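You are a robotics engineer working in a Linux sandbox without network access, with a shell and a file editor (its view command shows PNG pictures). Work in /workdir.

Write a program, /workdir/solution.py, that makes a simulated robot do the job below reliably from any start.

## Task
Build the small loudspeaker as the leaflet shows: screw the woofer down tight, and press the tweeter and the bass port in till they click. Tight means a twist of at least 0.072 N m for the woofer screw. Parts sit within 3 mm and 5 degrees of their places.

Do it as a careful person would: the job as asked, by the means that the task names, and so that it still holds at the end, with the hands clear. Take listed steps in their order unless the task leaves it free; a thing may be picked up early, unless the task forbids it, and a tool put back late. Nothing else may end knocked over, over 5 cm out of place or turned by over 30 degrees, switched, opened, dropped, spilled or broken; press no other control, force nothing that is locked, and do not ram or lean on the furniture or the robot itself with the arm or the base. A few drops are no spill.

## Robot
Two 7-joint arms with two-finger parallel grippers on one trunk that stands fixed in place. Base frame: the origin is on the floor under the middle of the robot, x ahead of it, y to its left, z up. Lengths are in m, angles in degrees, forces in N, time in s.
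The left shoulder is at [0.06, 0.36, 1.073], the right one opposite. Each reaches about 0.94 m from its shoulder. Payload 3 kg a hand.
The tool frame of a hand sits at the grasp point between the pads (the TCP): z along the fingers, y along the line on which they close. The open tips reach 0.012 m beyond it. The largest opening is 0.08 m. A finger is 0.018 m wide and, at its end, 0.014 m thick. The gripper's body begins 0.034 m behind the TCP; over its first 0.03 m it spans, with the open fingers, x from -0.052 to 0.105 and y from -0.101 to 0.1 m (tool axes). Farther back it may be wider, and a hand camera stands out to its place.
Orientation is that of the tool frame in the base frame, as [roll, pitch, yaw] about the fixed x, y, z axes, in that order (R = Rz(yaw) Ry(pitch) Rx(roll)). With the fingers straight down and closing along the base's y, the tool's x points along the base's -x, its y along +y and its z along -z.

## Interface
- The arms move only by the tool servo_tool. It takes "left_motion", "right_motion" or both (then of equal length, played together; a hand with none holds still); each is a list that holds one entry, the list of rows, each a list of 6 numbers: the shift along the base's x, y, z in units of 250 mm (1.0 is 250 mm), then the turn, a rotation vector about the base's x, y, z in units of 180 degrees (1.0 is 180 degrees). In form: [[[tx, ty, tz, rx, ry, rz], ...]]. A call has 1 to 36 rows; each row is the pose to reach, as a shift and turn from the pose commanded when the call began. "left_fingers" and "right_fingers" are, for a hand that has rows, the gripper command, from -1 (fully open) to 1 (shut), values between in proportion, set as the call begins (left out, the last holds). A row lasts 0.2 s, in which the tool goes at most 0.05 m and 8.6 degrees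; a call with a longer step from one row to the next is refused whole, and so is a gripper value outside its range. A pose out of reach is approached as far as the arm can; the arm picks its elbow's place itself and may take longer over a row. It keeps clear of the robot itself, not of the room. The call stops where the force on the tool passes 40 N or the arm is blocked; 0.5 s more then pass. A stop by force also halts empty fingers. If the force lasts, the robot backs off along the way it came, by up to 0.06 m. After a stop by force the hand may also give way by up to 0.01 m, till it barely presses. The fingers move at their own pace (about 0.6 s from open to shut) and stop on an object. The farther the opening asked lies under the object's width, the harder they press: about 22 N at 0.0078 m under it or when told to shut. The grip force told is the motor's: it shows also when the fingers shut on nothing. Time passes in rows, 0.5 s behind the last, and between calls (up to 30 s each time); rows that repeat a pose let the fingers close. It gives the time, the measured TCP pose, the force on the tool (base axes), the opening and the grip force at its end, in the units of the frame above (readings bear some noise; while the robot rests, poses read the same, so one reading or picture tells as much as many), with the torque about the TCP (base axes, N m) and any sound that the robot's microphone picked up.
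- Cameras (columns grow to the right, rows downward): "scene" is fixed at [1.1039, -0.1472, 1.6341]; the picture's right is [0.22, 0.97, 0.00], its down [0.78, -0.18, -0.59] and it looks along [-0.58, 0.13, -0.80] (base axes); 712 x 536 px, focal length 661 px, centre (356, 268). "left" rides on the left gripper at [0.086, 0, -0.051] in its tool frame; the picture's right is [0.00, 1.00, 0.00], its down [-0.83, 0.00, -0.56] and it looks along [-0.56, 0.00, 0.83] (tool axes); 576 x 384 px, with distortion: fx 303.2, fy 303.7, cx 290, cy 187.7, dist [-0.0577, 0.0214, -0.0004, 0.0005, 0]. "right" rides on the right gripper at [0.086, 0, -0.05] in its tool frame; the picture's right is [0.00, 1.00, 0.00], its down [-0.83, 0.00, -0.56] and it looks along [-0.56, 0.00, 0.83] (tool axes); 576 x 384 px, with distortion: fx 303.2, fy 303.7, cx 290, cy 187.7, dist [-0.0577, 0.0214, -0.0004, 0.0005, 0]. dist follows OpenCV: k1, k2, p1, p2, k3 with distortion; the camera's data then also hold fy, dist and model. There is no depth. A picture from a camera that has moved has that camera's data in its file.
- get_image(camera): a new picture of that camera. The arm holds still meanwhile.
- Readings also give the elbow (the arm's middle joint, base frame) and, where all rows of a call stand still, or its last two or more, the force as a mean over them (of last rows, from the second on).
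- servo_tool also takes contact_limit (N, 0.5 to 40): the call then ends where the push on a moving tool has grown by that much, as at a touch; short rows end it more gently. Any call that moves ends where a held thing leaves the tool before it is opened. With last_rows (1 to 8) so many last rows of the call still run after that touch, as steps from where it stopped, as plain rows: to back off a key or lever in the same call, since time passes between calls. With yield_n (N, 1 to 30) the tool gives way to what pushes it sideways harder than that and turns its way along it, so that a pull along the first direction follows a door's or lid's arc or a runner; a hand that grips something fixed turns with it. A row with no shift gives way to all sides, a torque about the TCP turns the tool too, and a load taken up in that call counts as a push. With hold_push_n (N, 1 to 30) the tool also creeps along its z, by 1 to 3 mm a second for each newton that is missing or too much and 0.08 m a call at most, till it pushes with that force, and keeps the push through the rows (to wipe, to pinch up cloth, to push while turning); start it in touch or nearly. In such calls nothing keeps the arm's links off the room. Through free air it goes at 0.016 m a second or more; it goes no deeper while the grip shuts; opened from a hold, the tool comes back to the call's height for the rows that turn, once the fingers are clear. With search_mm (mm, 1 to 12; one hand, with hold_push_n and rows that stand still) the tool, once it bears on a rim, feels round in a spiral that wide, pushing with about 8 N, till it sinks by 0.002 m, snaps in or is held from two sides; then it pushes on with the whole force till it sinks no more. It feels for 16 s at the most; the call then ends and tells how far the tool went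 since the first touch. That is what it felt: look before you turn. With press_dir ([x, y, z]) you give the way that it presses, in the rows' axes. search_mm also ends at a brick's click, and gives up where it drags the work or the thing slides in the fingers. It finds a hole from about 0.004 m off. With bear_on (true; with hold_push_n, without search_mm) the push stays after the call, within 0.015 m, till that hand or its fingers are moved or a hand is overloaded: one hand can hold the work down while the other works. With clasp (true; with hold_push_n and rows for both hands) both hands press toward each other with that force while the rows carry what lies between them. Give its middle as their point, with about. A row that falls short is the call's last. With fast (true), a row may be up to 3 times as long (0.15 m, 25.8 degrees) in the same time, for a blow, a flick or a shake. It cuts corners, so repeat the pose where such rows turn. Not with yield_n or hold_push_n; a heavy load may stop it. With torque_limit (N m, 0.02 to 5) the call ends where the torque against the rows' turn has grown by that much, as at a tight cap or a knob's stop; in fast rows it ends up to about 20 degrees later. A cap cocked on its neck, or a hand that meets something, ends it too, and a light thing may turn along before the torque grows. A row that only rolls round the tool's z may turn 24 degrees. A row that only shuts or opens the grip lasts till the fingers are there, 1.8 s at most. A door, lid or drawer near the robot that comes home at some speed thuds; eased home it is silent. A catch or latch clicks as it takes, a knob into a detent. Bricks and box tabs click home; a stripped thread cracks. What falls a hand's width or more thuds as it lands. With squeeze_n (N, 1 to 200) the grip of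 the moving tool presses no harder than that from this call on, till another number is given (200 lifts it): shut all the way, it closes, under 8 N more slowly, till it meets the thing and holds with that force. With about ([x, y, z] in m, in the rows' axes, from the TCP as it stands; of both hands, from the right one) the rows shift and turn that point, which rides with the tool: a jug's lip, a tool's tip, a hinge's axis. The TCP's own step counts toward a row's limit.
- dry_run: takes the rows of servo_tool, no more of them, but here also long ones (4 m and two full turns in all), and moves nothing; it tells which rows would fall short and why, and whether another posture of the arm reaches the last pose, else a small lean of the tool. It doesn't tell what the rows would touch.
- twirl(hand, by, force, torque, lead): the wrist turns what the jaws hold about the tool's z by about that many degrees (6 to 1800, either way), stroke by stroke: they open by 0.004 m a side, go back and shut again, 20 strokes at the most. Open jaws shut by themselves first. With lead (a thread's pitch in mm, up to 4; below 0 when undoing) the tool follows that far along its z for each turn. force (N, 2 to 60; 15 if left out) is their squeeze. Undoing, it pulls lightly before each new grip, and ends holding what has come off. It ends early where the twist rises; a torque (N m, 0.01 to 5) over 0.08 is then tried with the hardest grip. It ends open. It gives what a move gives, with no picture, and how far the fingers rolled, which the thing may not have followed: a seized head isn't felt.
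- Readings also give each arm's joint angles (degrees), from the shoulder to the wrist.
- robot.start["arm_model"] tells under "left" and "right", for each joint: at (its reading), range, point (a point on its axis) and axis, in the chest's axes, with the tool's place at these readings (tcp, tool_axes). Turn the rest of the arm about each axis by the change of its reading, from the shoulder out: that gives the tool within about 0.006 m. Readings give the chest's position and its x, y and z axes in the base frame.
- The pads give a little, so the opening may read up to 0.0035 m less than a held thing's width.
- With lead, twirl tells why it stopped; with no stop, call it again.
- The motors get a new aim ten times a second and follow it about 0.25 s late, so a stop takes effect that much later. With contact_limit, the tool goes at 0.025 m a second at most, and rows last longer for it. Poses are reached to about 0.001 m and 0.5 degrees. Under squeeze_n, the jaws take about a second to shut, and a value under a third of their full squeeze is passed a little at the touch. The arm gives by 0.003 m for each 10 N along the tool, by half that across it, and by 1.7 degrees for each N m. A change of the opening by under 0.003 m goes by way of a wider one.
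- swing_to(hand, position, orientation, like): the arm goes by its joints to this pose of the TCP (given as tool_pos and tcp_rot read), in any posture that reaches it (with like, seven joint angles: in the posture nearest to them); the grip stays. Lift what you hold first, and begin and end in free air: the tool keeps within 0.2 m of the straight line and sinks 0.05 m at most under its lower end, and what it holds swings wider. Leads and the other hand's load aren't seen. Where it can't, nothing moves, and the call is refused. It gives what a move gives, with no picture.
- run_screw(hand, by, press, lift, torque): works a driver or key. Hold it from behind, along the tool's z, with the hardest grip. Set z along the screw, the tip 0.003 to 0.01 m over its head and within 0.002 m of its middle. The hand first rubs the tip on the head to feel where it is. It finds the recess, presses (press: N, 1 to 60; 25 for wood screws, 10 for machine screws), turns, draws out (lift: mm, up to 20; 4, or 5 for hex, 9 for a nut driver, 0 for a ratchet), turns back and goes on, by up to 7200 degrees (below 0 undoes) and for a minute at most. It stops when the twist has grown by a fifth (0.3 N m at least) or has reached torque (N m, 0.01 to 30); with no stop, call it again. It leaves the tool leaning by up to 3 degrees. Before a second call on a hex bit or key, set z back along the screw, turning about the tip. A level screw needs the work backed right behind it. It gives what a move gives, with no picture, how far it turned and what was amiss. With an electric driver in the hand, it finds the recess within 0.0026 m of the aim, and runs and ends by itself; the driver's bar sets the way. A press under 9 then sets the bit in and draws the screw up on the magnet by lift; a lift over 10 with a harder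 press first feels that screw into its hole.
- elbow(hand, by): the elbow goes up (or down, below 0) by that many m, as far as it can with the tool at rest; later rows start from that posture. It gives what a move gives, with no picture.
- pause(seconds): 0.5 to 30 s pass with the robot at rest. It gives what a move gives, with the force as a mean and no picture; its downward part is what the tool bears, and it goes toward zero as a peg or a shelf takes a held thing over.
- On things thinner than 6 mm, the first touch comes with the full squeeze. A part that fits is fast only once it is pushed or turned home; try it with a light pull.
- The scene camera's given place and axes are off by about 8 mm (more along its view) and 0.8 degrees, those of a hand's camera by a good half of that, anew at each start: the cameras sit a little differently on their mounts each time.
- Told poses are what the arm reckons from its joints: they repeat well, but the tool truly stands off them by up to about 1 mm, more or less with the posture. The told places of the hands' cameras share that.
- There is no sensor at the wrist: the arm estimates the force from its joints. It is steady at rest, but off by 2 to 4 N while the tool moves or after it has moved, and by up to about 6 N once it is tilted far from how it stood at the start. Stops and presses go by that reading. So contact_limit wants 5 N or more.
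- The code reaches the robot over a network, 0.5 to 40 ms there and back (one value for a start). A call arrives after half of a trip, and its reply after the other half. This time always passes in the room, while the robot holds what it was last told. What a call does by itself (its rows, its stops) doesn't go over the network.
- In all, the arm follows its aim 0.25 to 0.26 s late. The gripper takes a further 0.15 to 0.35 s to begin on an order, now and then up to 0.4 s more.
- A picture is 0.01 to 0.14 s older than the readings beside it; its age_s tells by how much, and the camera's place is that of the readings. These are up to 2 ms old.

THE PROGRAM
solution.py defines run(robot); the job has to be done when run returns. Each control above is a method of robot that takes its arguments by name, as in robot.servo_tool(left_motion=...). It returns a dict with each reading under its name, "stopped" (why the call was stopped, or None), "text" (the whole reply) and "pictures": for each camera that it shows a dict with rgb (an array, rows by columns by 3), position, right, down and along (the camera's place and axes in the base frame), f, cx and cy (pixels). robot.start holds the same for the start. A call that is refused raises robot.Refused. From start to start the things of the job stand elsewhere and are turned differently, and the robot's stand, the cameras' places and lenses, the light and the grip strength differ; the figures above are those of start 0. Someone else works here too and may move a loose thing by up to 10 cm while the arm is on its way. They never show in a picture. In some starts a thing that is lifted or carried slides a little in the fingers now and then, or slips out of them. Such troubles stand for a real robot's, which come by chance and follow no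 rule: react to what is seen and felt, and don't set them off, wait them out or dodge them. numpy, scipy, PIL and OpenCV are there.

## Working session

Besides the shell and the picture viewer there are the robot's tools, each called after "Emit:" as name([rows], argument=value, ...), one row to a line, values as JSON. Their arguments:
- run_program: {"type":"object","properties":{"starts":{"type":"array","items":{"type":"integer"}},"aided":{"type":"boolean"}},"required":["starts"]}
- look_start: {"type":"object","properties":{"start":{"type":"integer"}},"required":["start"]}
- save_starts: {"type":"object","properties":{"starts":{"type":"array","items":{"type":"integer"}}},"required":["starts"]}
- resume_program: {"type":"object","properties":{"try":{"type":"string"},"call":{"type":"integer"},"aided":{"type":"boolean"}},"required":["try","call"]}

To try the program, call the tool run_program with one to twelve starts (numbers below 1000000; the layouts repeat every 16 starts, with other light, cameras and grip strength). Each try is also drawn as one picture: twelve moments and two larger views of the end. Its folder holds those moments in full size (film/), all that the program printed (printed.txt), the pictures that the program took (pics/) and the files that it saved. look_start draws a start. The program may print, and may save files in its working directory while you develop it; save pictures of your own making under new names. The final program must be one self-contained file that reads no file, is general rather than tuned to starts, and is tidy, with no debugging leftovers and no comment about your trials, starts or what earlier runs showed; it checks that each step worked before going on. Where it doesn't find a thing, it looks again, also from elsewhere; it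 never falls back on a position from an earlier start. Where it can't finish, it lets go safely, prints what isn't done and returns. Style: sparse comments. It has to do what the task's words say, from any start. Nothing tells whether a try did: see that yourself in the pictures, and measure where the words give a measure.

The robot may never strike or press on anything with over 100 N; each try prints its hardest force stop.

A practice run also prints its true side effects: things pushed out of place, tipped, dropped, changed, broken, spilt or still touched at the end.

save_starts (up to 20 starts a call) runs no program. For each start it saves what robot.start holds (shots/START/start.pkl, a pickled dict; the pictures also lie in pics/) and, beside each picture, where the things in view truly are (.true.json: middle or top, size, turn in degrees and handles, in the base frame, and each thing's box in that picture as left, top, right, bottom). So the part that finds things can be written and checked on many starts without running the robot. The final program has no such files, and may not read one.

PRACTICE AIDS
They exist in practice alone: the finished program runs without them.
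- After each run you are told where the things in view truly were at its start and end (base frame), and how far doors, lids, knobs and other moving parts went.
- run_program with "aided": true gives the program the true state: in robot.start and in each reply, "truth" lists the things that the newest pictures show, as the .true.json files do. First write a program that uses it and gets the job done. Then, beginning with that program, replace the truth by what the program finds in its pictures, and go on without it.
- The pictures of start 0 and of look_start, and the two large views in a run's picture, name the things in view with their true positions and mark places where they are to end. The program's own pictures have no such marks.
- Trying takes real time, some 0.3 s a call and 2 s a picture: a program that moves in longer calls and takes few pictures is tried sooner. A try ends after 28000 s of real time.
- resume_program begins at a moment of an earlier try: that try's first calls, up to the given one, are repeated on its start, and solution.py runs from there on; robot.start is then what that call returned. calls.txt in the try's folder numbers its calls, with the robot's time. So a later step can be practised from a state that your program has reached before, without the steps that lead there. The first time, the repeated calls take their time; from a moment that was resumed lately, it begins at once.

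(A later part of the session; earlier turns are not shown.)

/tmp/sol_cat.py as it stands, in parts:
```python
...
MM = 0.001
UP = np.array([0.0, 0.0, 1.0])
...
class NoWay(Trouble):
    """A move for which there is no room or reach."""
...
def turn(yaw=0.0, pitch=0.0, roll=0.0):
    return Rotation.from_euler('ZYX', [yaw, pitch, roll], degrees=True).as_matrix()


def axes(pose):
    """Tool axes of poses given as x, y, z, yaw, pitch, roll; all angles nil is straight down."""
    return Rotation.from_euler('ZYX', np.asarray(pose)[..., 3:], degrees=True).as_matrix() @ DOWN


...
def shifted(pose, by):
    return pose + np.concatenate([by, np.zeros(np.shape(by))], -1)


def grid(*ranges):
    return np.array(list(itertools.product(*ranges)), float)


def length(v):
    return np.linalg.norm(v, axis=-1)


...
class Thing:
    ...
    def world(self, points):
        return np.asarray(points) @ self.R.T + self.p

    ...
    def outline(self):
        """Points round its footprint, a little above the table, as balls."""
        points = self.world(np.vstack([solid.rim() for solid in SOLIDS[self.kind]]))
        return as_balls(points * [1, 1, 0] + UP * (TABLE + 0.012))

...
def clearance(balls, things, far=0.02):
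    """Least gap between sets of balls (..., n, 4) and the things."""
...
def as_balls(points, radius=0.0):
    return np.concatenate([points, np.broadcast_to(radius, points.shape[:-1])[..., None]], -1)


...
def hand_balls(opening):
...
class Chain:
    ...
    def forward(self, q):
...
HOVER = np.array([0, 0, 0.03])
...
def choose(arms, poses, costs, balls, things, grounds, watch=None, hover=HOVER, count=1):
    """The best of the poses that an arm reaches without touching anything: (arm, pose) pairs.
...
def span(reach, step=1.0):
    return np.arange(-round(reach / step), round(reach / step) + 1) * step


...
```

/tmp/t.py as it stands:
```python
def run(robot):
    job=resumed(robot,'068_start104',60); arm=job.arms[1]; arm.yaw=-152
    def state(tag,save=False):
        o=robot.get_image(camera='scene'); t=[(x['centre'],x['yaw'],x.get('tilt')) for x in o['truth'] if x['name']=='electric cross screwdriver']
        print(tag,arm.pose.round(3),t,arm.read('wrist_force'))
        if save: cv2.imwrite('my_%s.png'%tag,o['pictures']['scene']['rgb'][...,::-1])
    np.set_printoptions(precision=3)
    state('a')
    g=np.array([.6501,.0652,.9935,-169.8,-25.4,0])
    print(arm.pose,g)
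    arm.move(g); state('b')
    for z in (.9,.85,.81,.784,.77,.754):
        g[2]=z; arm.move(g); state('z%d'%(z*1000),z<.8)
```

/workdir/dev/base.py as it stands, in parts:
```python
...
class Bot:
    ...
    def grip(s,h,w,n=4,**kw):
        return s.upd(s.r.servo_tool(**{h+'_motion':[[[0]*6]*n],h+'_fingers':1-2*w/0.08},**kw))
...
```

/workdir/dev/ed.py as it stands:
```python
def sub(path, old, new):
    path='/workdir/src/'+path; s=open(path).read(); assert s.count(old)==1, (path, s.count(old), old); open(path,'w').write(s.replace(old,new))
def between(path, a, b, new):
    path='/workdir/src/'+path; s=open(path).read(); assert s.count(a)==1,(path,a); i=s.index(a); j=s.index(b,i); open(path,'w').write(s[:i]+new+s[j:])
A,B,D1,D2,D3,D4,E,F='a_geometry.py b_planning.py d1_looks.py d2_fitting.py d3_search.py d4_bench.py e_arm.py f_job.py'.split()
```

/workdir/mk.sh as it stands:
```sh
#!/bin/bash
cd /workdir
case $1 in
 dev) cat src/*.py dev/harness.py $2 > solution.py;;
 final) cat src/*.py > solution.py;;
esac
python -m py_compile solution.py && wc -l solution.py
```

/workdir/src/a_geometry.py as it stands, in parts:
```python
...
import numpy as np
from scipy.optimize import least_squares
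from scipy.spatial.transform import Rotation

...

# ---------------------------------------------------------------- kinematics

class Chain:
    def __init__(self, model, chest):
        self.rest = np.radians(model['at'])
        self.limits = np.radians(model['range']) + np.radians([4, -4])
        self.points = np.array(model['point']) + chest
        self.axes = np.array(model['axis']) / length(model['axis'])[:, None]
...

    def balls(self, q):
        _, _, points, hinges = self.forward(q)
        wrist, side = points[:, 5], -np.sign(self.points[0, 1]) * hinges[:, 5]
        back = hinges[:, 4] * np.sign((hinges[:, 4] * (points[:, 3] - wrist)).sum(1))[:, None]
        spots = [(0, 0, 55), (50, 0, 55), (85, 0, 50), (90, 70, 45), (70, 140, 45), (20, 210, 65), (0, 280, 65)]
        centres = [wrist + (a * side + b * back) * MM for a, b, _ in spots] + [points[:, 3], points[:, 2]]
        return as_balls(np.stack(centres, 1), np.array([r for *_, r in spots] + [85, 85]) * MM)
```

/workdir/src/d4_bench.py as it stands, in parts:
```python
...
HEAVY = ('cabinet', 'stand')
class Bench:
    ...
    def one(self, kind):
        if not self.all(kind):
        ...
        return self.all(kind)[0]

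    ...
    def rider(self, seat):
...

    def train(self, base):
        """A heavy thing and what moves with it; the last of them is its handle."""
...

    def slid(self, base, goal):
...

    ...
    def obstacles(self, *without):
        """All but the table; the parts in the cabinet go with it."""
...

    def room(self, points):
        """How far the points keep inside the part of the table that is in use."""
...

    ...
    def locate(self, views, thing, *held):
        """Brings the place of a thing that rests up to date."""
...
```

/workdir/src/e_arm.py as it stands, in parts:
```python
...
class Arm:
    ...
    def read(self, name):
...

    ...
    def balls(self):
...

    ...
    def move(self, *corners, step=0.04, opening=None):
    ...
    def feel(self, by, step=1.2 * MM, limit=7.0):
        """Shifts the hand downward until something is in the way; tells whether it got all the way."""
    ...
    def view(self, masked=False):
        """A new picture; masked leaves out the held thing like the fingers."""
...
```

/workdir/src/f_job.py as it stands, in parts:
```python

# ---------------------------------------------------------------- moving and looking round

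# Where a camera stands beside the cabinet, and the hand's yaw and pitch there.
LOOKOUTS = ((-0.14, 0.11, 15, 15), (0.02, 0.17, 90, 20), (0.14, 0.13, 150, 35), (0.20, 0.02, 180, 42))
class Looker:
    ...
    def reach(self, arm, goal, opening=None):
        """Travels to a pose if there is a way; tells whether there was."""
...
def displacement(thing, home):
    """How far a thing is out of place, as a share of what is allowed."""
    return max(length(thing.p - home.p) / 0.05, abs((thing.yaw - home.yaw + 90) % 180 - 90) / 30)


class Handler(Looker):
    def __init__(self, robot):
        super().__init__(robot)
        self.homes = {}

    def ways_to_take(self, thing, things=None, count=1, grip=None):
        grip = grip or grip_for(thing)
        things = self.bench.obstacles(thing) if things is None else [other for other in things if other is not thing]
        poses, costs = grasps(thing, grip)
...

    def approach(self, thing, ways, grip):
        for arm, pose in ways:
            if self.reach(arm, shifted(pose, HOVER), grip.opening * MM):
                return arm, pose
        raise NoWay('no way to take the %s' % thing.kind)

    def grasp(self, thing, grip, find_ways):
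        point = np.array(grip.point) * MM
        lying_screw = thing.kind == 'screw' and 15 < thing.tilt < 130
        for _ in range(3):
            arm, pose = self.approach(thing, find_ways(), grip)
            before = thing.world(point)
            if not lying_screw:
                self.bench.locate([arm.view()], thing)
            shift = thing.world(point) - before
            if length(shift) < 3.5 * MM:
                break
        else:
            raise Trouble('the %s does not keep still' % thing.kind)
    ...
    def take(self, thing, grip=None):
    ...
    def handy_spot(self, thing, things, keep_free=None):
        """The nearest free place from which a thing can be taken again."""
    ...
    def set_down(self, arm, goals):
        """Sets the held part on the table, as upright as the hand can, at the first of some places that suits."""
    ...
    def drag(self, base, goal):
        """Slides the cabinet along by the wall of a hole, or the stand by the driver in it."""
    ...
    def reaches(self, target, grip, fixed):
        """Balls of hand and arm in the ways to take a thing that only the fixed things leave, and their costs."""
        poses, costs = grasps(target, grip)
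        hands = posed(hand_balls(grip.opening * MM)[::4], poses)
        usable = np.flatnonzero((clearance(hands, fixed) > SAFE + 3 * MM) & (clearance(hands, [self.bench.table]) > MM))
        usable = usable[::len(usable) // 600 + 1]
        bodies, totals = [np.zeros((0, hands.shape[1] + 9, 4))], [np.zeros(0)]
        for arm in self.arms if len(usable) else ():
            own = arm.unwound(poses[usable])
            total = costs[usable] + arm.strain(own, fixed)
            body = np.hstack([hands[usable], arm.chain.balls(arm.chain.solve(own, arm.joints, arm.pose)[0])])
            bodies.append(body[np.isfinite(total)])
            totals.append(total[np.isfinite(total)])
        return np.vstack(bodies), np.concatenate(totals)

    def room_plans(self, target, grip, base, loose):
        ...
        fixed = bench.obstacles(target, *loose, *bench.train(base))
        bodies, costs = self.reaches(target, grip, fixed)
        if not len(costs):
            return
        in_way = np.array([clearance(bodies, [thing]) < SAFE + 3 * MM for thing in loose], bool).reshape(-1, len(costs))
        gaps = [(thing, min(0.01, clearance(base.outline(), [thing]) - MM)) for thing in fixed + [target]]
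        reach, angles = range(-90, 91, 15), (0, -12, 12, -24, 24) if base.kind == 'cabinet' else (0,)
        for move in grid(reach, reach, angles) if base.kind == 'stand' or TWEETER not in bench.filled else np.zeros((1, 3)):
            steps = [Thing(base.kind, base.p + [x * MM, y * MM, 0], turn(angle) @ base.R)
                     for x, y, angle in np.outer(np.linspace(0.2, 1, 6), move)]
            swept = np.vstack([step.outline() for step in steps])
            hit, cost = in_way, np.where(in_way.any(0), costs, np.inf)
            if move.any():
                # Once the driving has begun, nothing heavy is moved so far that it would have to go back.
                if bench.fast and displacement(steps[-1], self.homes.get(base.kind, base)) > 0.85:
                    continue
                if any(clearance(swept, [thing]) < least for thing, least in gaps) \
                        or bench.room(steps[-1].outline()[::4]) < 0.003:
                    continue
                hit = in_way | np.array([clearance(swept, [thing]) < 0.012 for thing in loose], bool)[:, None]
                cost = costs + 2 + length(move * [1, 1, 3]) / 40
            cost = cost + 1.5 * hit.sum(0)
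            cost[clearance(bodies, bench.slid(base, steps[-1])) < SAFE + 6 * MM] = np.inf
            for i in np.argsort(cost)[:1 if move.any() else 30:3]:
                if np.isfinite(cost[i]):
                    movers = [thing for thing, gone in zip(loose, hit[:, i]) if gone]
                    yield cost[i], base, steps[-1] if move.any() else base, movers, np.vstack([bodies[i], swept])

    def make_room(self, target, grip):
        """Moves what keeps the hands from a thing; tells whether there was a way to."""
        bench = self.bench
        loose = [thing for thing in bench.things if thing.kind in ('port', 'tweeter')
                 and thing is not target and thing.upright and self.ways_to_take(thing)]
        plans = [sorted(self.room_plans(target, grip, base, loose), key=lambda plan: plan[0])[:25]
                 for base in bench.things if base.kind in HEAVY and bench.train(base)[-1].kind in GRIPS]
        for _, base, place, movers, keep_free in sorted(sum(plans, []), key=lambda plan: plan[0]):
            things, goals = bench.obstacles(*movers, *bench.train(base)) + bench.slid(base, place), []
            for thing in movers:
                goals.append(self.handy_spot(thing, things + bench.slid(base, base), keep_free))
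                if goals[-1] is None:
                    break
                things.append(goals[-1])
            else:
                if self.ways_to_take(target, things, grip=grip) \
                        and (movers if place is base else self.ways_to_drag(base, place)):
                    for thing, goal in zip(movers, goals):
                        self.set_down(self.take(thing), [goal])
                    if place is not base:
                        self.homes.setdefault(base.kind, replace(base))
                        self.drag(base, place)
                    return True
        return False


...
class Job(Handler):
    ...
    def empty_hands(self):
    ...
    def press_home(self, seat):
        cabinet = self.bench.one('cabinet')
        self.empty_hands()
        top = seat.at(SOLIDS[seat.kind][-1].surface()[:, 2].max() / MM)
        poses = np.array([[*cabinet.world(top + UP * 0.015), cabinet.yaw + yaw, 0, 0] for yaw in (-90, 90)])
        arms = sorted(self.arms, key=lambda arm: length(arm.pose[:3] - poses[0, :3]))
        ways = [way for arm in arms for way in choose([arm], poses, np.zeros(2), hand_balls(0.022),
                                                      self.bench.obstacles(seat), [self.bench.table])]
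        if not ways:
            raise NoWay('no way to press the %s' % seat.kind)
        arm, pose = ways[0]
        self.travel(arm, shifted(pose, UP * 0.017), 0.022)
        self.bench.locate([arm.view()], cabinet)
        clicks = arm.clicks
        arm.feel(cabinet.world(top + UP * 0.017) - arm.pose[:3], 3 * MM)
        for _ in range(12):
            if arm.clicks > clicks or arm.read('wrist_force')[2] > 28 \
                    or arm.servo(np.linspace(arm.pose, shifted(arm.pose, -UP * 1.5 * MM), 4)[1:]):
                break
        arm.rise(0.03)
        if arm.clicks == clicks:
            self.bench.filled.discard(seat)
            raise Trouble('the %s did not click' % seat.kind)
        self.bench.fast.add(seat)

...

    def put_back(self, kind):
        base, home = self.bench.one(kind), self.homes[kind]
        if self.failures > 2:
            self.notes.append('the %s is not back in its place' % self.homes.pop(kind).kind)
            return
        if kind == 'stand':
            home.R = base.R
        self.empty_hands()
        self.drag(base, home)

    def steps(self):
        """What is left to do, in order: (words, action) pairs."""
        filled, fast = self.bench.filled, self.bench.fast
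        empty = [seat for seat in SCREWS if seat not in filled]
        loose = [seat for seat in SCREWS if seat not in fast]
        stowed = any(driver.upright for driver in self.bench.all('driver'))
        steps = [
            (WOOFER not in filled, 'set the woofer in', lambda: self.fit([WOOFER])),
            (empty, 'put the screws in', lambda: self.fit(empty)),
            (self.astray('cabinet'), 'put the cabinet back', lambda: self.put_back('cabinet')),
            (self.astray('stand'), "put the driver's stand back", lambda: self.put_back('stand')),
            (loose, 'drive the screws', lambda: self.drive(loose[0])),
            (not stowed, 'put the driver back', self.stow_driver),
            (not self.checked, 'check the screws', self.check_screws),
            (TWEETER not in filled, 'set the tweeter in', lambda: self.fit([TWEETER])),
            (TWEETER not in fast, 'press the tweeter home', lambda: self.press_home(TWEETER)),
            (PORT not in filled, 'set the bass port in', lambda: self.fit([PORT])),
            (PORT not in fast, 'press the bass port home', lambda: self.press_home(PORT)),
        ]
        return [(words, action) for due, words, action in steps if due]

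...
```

```bash
cd /workdir/dev; cat mc.py | head -50; cat > e_tmp.py <<'EOF'
from ed import *
sub(A,"from scipy.optimize import least_squares\n","")
between(A,"    def balls(self, q):\n        _, _, points","\n\n# ------","""    def balls(self, q):
        tcp, R, points, hinges = self.forward(q)
        wrist, side = points[:, 5], -np.sign(self.points[0, 1]) * hinges[:, 5]
        back = hinges[:, 4] * np.sign((hinges[:, 4] * (points[:, 3] - wrist)).sum(1))[:, None]
        bridge = (wrist + tcp - R[:, :, 2] * 0.207) / 2
        centres = [wrist + (a * side + b * back) * MM for a, b, _ in FOREARM]
        centres += [bridge + R[:, :, 2] * 0.006, bridge - R[:, :, 2] * 0.015, points[:, 3], points[:, 2]]
        return as_balls(np.stack(centres, 1), np.array([r for *_, r in FOREARM] + [54, 54, 85, 85]) * MM)
""") if False else None
s=open('/workdir/src/'+A).read(); i=s.index("    def balls(self, q):")
s=s[:i]+"""    def balls(self, q):
        tcp, R, points, hinges = self.forward(q)
        wrist, side = points[:, 5], -np.sign(self.points[0, 1]) * hinges[:, 5]
        back = hinges[:, 4] * np.sign((hinges[:, 4] * (points[:, 3] - wrist)).sum(1))[:, None]
        bridge = (wrist + tcp - R[:, :, 2] * 0.207) / 2
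        centres = [wrist + (a * side + b * back) * MM for a, b, _ in FOREARM]
        centres += [bridge + R[:, :, 2] * 0.006, bridge - R[:, :, 2] * 0.015, points[:, 3], points[:, 2]]
        return as_balls(np.stack(centres, 1), np.array([r for *_, r in FOREARM] + [54, 54, 85, 85]) * MM)
"""
s=s.replace("""# ---------------------------------------------------------------- kinematics

""","""# ---------------------------------------------------------------- kinematics

# Balls round the forearm: how far to the side of the wrist and back from it, and their radius (mm).
FOREARM = ((-10, 0, 58), (50, 0, 55), (85, 0, 50), (90, 70, 45), (70, 140, 45), (20, 210, 65), (0, 280, 65))


""")
open('/workdir/src/'+A,'w').write(s)
sub(F,"hands.shape[1] + 9, 4","hands.shape[1] + len(FOREARM) + 4, 4")
sub(F,'''    return max(length(thing.p - home.p) / 0.05, abs((thing.yaw - home.yaw + 90) % 180 - 90) / 30)
''','''    return max(length(thing.p - home.p) / 0.05, abs((thing.yaw - home.yaw + 90) % 180 - 90) / 30)


def partway(base, goal, share):
    angle = (goal.yaw - base.yaw + 90) % 180 - 90
    return Thing(base.kind, base.p + (goal.p - base.p) * share, turn(angle * share) @ base.R)


def sweep(base, goal):
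    return np.vstack([partway(base, goal, share).outline() for share in np.linspace(0.2, 1, 6)])
''')
sub(F,"""            steps = [Thing(base.kind, base.p + [x * MM, y * MM, 0], turn(angle) @ base.R)
                     for x, y, angle in np.outer(np.linspace(0.2, 1, 6), move)]
            swept = np.vstack([step.outline() for step in steps])
""","""            place = Thing(base.kind, base.p + move * [MM, MM, 0], turn(move[2]) @ base.R) if move.any() else base
            swept = sweep(base, place)
""")
sub(F,"displacement(steps[-1], self.homes","displacement(place, self.homes")
sub(F,"bench.room(steps[-1].outline()","bench.room(place.outline()")
sub(F,"bench.slid(base, steps[-1])","bench.slid(base, place)")
sub(F,"base, steps[-1] if move.any() else base, movers","base, place, movers")
between(F,"    def put_back(self, kind):","    def steps(self):",'''    def slide_home(self, base):
        """Drags a heavy thing back as far as its way is free; tells what is in the way if that is too little."""
        home, things = self.homes[base.kind], self.bench.obstacles(*self.bench.train(base))
        if base.kind == 'stand':
            home.R = base.R
        gaps = [min(2 * MM, clearance(base.outline(), [thing]) - MM) for thing in things]
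        in_way = []
        for goal in (partway(base, home, share) for share in (1, 0.85, 0.7, 0.55)):
            if displacement(goal, home) < 0.55:
                swept = sweep(base, goal)
                in_way = [thing for thing, gap in zip(things, gaps) if clearance(swept, [thing]) < gap]
                if not in_way:
                    self.drag(base, goal)
                    break
        return in_way

    def put_back(self, kind):
        base, home = self.bench.one(kind), self.homes[kind]
        if self.failures > 2:
            if displacement(base, self.homes.pop(kind)) > 0.9:
                self.notes.append('the %s is not back in its place' % kind)
            return
        self.empty_hands()
        for thing in self.slide_home(base)[:1]:
            if thing.kind in ('port', 'tweeter'):
                spot = self.handy_spot(thing, self.bench.obstacles(thing), sweep(base, home))
                if spot:
                    return self.set_down(self.take(thing), [spot])
            elif thing.kind in HEAVY and displacement(thing, self.homes.get(thing.kind, thing)) > 0.1:
                if not self.slide_home(thing):
                    return
            raise NoWay('no way to put the %s back' % kind)

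''')
between(F,"        poses = np.array([[*cabinet.world(top + UP * 0.015)","        for _ in range(12):\n            if arm.clicks","""        before = cabinet.world(top)
        poses = np.r_[before, cabinet.yaw, 0, 0] + grid((0,), (0,), (0,), range(0, 360, 15), span(20, 10), (0,))
        tips = np.c_[np.sign(poses[:, 4]) * TIPSIGN * 7, np.full((len(poses), 2), (0, 12))] * MM
        poses = shifted(poses, UP * 3 * MM - np.einsum('nij,nj->ni', axes(poses), tips))
        costs = np.abs(poses[:, 4]) / 3 + np.abs(np.cos(np.radians(poses[:, 3] - cabinet.yaw))) * 2
        arms = sorted(self.arms, key=lambda arm: length(arm.pose[:3] - before))
        ways = [way for arm in arms for way in choose([arm], poses, costs, hand_balls(0.022),
                                                      self.bench.obstacles(seat), [self.bench.table], count=3)]
        arm, pose = self.approach(self.bench.rider(seat), ways, 0.022)
        self.bench.locate([arm.view()], cabinet)
        clicks = arm.clicks
        arm.feel(pose[:3] + cabinet.world(top) - before + UP * 2 * MM - arm.pose[:3], 3 * MM)
""")
sub(F,"""    def approach(self, thing, ways, grip):
        for arm, pose in ways:
            if self.reach(arm, shifted(pose, HOVER), grip.opening * MM):
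                return arm, pose
        raise NoWay('no way to take the %s' % thing.kind)
""","""    def approach(self, kind, ways, opening):
        for arm, pose in ways:
            if self.reach(arm, shifted(pose, HOVER), opening):
                return arm, pose
        raise NoWay('no way to get at the %s' % kind)
""")
sub(F,"self.approach(thing, find_ways(), grip)","self.approach(thing.kind, find_ways(), grip.opening * MM)")
sub(F,"self.approach(self.bench.rider(seat), ways, 0.022)","self.approach(seat.kind, ways, 0.022)")
EOF
python e_tmp.py; cd ..; python - <<'EOF'
import numpy as np
from scipy.spatial.transform import Rotation
DOWN=np.diag([-1.,1,-1])
R=Rotation.from_euler('ZYX',[0,20,0],degrees=True).as_matrix()@DOWN
print('z of tool +x at pitch +20:',R[2,0])
EOF
```

```text
# Monte Carlo of fallen parts with the fake robot: mc.py kind count layouts...
import os,sys,io,contextlib; kind,count=sys.argv[1],int(sys.argv[2]); Ns=[int(a) for a in sys.argv[3:]] or range(16); sys.argv=sys.argv[:1]
import fake; from fake import *
WID={'screw':8,'tweeter':42,'port':36,'woofer':58}
old=Fake.servo_tool
def servo_tool(s,**kw):
    side='left' if 'left_motion' in kw else 'right'
    if kw.get(side+'_fingers')==1:
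        f=sys._getframe(3)
        if 'grip' not in f.f_locals:
            kw.pop(side+'_fingers'); s.log.append('comb%s'%s.arm(side).pose[3:5].round().astype(int).tolist()); o=old(s,**kw); o[side+'_grasp_force']=20; return o
        g=f.f_locals['grip']; t=f.f_locals['thing']; kw.pop(side+'_fingers'); o=old(s,**kw); w=(g.width or WID[t.kind])/1000
        if s.arm(side).opening>w+.001: s.log.append(side[0]+':'+t.kind[:4]+('~' if not g.width else '')+str(s.arm(side).pose[3:5].round().astype(int).tolist()).replace(' ',''))
        o[side+'_grip_width']=w; o[side+'_grasp_force']=20; return o
    return old(s,**kw)
Fake.servo_tool=servo_tool
def case(N,i,rest=1):
    rng=np.random.default_rng(1000*N+i); fake.N=N; W=fake.W=world2(N); r=Fake(N); r.log=[]; j=r.job=S.Job(r); b=j.bench
    b.map_large([],[]); cab=b.one('cabinet'); own=b.all(kind); pick=own[rng.integers(len(own))]
    done={'woofer':[],'screw':['woofer','screw'],'tweeter':['woofer','screw'],'port':['woofer','screw','tweeter']}[kind]
    b.things=[t for t in b.things if t.kind not in done and t is not pick]
    b.filled={s for s in S.SEATS if s.kind in done}
    if kind=='screw': b.filled.remove(S.SCREWS[rng.integers(4)])
    elif kind!='woofer': b.fast=set(b.filled)-{S.WOOFER}
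    R=S.RESTS[kind][rest]
    while 1:
        t=S.Thing(kind,np.zeros(3),S.turn(rng.uniform(0,360),R.tilt)); u=rng.uniform(0,1)**2
        t.p[:2]=pick.p[:2]*(1-u)+cab.p[:2]*u+rng.normal(0,.03,2); t.p[2]=S.TABLE-t.world(S.LOOKS[kind].edges[:,:3])[:,2].min()
        if S.clearance(S.as_balls(t.surface()),b.obstacles())>0 and (S.centre(t)[:2]>b.corners[0]).all(): break
    b.things.append(t); j.mapped=j.calibrated=True
    for a in j.arms: j.park(a)
    return j,r,t
if __name__=='__main__':
  for N in Ns:
    for i in range(count):
        j,r,t=case(N,i,int(os.environ.get("REST",1))); t0=time.time(); at=((S.centre(t)-j.bench.one('cabinet').p)[:2]*1000).round().astype(int).tolist(); hd=round(S.heading(t))
        try:
            with contextlib.redirect_stdout(io.StringIO()):
                j.fit([s for s in S.SEATS if s.kind==kind and s not in j.bench.filled])
            res='ok'
        except S.Trouble as e: res='FAIL %s %s'%(e,[f.name for f in traceback.extract_tb(e.__traceback__)][2:])
        print(N,i,at,hd,res,' '.join(r.log),'%.0fs'%(time.time()-t0),r.worst or '',flush=True)
z of tool +x at pitch +20: 0.34202014332566866
```

```bash
cd /workdir; sed -i 's/np.sign(poses\[:, 4\]) \* TIPSIGN \* 7/-7 * np.sign(poses[:, 4])/' src/f_job.py; cat dev/res.py; (cat dev/res.py; echo "CASES=[('068_start117',48)]; ONLY=None; STOP_AFTER=3") > /tmp/t.py; ./mk.sh dev /tmp/t.py; sed -n 1,25p dev/fake.py | cut -c1-220
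```

```text
def run(robot):
    import glob
    t=robot.start['t']; run,pic=next((r,p) for r,p in CASES if abs(pickle.load(open('/workdir/runs/%s/p%03d.pkl'%(r,p),'rb'))['last']['t']-t)<.6)
    job=resumed(robot,run,pic); job.mapped=False; job.failures=1
    for a in job.arms: a.yaw=a.pose[3]
    steps=Job.steps; Job.steps=lambda s:[x for x in steps(s) if any(w in x[0] for w in ONLY)]
    job.build(); print('calls',REC.k,'t',job.readings['t'])
2231 solution.py

# kinematic stand-in for the robot: checks planning only
import sys,traceback; sys.path.insert(0,'/workdir/dev')
from tw import *
S=load_src(); Rot=S.Rotation
class V:
    def __init__(s,m): s.mount=m
S.Arm.view=lambda s,masked=False:V(s.mount)
S.Arm.see_gripped=S.Arm.see_held=S.Bench.locate=S.Bench.align=S.fit_mount=lambda *a:None
S.Bench.find_cabinet=lambda s,v:[t for t in W if t.kind=='cabinet'][0]
def map_large(s,v,h):
    if len(s.things)<2:
        s.things=[t for t in W if t.kind!='table']; s.corners=np.array([[.338,-.159+SH.get(N%16,0)],[1.06,.45]])
        s.floor=S.cv2.convexHull(np.float32(np.vstack([t.outline()[:,:2] for t in s.others()])))[:,0]
S.Bench.map_large=map_large; S.Bench.map_parts=lambda *a:None
S.Bench.check_seat=lambda s,seat,v:s.filled.add(seat)
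S.Bench.in_seat=lambda s,seat,v:(0,s.rider(seat))
S.Job.run_down=lambda *a:True
S.Arm.gauge=lambda *a:True
def search_near(s,d,v):
    if d.kind=='screw' and not d.upright: d=S.spun(S.resting('screw',S.RESTS['screw'][1],S.TABLE,S.centre(d)[:2]),S.heading(d))
    return [(1,d)]
S.Bench.search_near=search_near
def world2(n):
    W=world(S,n)
```

```bash
cd /workdir; (cat dev/res.py; echo "CASES=[('068_start117',48)]; ONLY=['']; STOP_AFTER=3") > /tmp/t.py; ./mk.sh dev /tmp/t.py; sed -n 25,80p dev/fake.py | cut -c1-240
```

```text
2231 solution.py
    W=world(S,n)
    for t in W:
        if t.kind=='wall': t.p[1]=max(t.p[1],0.51)
        if t.kind=='hand driver': t.p=t.p-t.R[:,0]*0.054+S.UP*.0155; t.R=t.R@S.turn(0,90)
    return W
class Fake:
    class Refused(Exception): pass
    def __init__(s,n):
        s.start=pickle.load(open(f'/workdir/shots/{n}/start.pkl','rb')); s.n=0; s.worst={}; s.q6=99
    def arm(s,side): return s.job.arms[side=='left']
    def swing_to(s,hand,**k):
        arm=s.arm(hand); (np.linalg.norm(arm.pose[:3]-arm.home[:3])>.03) and print('[swing %s]'%sys._getframe(4).f_code.co_name,end=' '); return {hand+'_joint angles':np.array(k['like']),hand+'_tool_pos':k['position'],hand+'_tcp_rot':k['ori
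    def servo_tool(s,**kw):
        s.n+=1; side='left' if 'left_motion' in kw else 'right'; arm=s.arm(side)
        p0=arm.pose; q=arm.joints; last=p0; out={'stopped':None,'text':'snap' if sys._getframe(2).f_code.co_name=='press_home' else ''}
        for row in np.array(kw[side+'_motion'][0]):
            R=Rot.from_rotvec(row[3:]*np.pi).as_matrix()@S.axes(p0); pose=arm.unwound(np.r_[p0[:3]+row[:3]*.25,Rot.from_matrix(R@S.DOWN).as_euler('ZYX',degrees=True)])
            assert np.linalg.norm(pose[:3]-last[:3])<=0.05 and np.degrees(Rot.from_matrix(R@S.axes(last).T).magnitude())<=8.6
            if 'contact_limit' in kw and pose[2]<.8:
                B=S.posed(arm.balls(),pose)[0]
                if (B[:,2]-B[:,3]).min()<S.TABLE-.0008: out['stopped']='touch'; break
            if np.abs(pose-last).max()>1e-6:
                qq,ok=arm.chain.solve(pose[None],q,last); q=qq[0]
                if not ok[0]: s.worst[sys._getframe(3).f_code.co_name]=(side,pose.round(2).tolist())
            last=pose
        out[side+'_tool_pos']=last[:3]; out[side+'_tcp_rot']=Rot.from_matrix(S.axes(last)).as_euler('xyz',degrees=True); out[side+'_joint angles']=np.degrees(q)
        if side+'_fingers' in kw:
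            w=(1-kw[side+'_fingers'])*0.04
            if w==0:
                f=sys._getframe(3); w=f.f_locals['grip'].width/1000; arm.opening>w+.001 and print(side[0]+':'+f.f_locals['thing'].kind[:4],last[3:].round().astype(int).tolist(),end=' ')
            out[side+'_grip_width']=w; out[side+'_grasp_force']=20
        return out
def attempt(self,action,*a):
    try: action(*a); return True
    except S.Trouble as e: print('TROUBLE',e,[f.name for f in traceback.extract_tb(e.__traceback__)][2:]); self.failures+=2; return False
S.Job.attempt=attempt
import os
if os.environ.get('SKEW'): S.GRIPS['screw'].skew=int(os.environ['SKEW'])
if __name__=='__main__':
  for N in map(int,sys.argv[1:]) if len(sys.argv)>1 else range(16):
    W=world2(N); r=Fake(N); r.job=S.Job(r); t0=time.time()
    print('==',N,end=' ')
    r.job.build()
    print('   calls',r.n,'time',round(time.time()-t0),r.worst,flush=True)
```

Emit:
resume_program(try="068_start117", call=205, aided=true)

```text
start 117: the program ran to its end; ended at 753 s after 196 calls; force stops 0; side effects: none; picture: runs/070_start117/film.png
truly, at the start (base frame, m): loudspeaker cabinet middle [0.555, 0.096, 0.78], turned 1.0 degrees; woofer middle [0.4, 0.014, 0.753], turned 36.0 degrees; woofer screw middle [0.789, 0.166, 0.74], turned 147.0 degrees; woofer screw middle [0.469, 0.103, 0.74], turned -138.0 degrees; woofer screw middle [0.664, 0.109, 0.74], turned 28.0 degrees; woofer screw middle [0.552, 0.251, 0.74], turned -162.0 degrees; tweeter middle [0.438, 0.205, 0.742], turned -2.0 degrees; bass port middle [0.418, 0.106, 0.762], turned -75.0 degrees; loudspeaker leaflet middle [0.577, 0.401, 0.863], turned 5.0 degrees; electric cross screwdriver middle [0.689, 0.186, 0.889], turned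 -16.0 degrees; cross screwdriver middle [0.737, -0.004, 0.745], turned 6.0 degrees; way bar (green end pushed in: it drives in; red: o middle [0.688, 0.182, 0.838], slid to 0.005 (shut -0.005, open 0.005); electric cross screwdriver shaft middle [0.689, 0.187, 0.785], turned to -0.0 degrees (shut 0.0, open 360.0); driver valve middle [0.899, 0.008, 0.786], turned -115.0 degrees; woofer screw block middle [0.715, 0.073, 0.742], turned 0.0 degrees; yellow screwdriver block middle [0.69, 0.187, 0.765], turned -16.0 degrees
truly, at the end (base frame, m): loudspeaker cabinet middle [0.554, 0.094, 0.78], turned 1.0 degrees; woofer middle [0.554, 0.094, 0.819], turned 1.0 degrees; woofer screw middle [0.586, 0.063, 0.827], turned 179.0 degrees; woofer screw middle [0.524, 0.063, 0.827], turned 155.0 degrees; woofer screw middle [0.585, 0.125, 0.827], turned 75.0 degrees; woofer screw middle [0.523, 0.125, 0.827], turned -43.0 degrees; tweeter middle [0.554, 0.161, 0.827], turned 31.0 degrees; bass port middle [0.555, 0.027, 0.803], turned -134.0 degrees
truly, parts that move: way bar (green end pushed in: it drives in; red: o slides from -5 (shut) to 5 (open) mm: 5 at the start, 5 to 5 on the way, 5 at the end; electric cross screwdriver shaft turns from 0 (shut) to 360 (open) degrees: -0 at the start, -9774.4 to -0 on the way, -9774.4 at the end
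The loudspeaker is built.
calls 195 t 752.8
```

```bash
cd /workdir; grep "move<drag" runs/070_start117/log.txt | cut -c1-110; cd dev; export OMP_NUM_THREADS=1 OPENBLAS_NUM_THREADS=1; (timeout 560 python fake.py 0 1 2 3 4 5 6 7 > /tmp/f1.txt 2>&1 &  timeout 560 python fake.py 8 9 10 11 12 13 14 15 > /tmp/f2.txt 2>&1; wait); cat /tmp/f1.txt /tmp/f2.txt | sed 's/\[[-0-9, ]*\]//g' | cut -c1-260
```

```text
38 t449.6 l move<drag<slide_home<put_back [0.6868, 0.1835, 0.9304] [-179.6, -0.5, 164.1] w0.0421 F[-3.0, -0.7,
49 t466.6 l move<drag<slide_home<put_back [0.553, 0.184, 0.8269] [180.0, 0.0, -179.0] w0.0198 F[-4.0, -1.6, 2.
== 0 l:woof  r:scre  r:scre  r:scre  l:cabi  r:scre  l:cabi  l:driv  r:twee  l:port  The loudspeaker is built.
   calls 202 time 15 {}
== 1 r:woof  r:scre  r:scre  r:scre  l:cabi  r:scre  l:driv  l:twee  r:port  The loudspeaker is built.
   calls 190 time 16 {}
== 2 r:woof  r:scre  r:scre  r:scre  l:driv  l:scre  r:driv  l:driv  l:twee  r:port  The loudspeaker is built.
   calls 199 time 17 {}
== 3 l:woof  l:scre  r:scre  l:scre  r:scre  l:driv  l:twee  r:port  The loudspeaker is built.
   calls 183 time 13 {}
== 4 l:woof  r:scre  r:scre  l:scre  r:scre  l:driv  r:twee  l:port  The loudspeaker is built.
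   calls 182 time 14 {}
== 5 r:woof  l:scre  l:driv  l:scre  l:port  l:scre  l:cabi  l:scre  l:cabi  l:driv  l:driv  r:twee  l:port  The loudspeaker is built.
   calls 231 time 19 {}
== 6 r:woof  l:scre  r:scre  l:scre  r:scre  l:driv  l:twee  r:port  The loudspeaker is built.
   calls 181 time 11 {}
== 7 r:woof  l:scre  r:scre  r:scre  l:cabi  l:scre  l:cabi  l:driv  r:twee  l:port  The loudspeaker is built.
   calls 198 time 15 {}
== 8 r:woof  r:scre  r:scre  r:scre  l:cabi  r:scre  l:cabi  l:driv  l:twee  r:port  The loudspeaker is built.
   calls 198 time 15 {}
== 9 r:woof  r:scre  r:scre  l:driv  l:scre  l:cabi  r:scre  l:cabi  l:driv  l:driv  l:twee  r:port  The loudspeaker is built.
   calls 219 time 20 {}
== 10 r:woof  l:scre  r:scre  r:port  r:scre  l:cabi  r:scre  l:driv  l:twee  l:port  The loudspeaker is built.
   calls 199 time 20 {}
== 11 l:woof  r:scre  r:scre  r:scre  l:driv  r:scre  l:driv  l:driv  l:twee  r:port  The loudspeaker is built.
   calls 202 time 19 {}
== 12 l:woof  l:scre  r:scre  r:scre  r:port  l:scre  l:driv  r:twee  r:port  The loudspeaker is built.
   calls 193 time 15 {}
== 13 r:woof  r:scre  r:scre  l:scre  l:driv  l:scre  l:driv  l:driv  l:twee  r:port  The loudspeaker is built.
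   calls 197 time 13 {}
== 14 l:woof  l:scre  r:scre  l:scre  l:driv  l:scre  l:driv  l:driv  l:twee  l:port  The loudspeaker is built.
   calls 202 time 16 {}
== 15 r:woof  r:scre  r:scre  r:scre  l:driv  l:scre  l:driv  l:driv  l:twee  r:port  The loudspeaker is built.
   calls 199 time 16 {}
```

```bash
cd /workdir; ./mk.sh dev /tmp/stop3.py
```

```text
2223 solution.py
```

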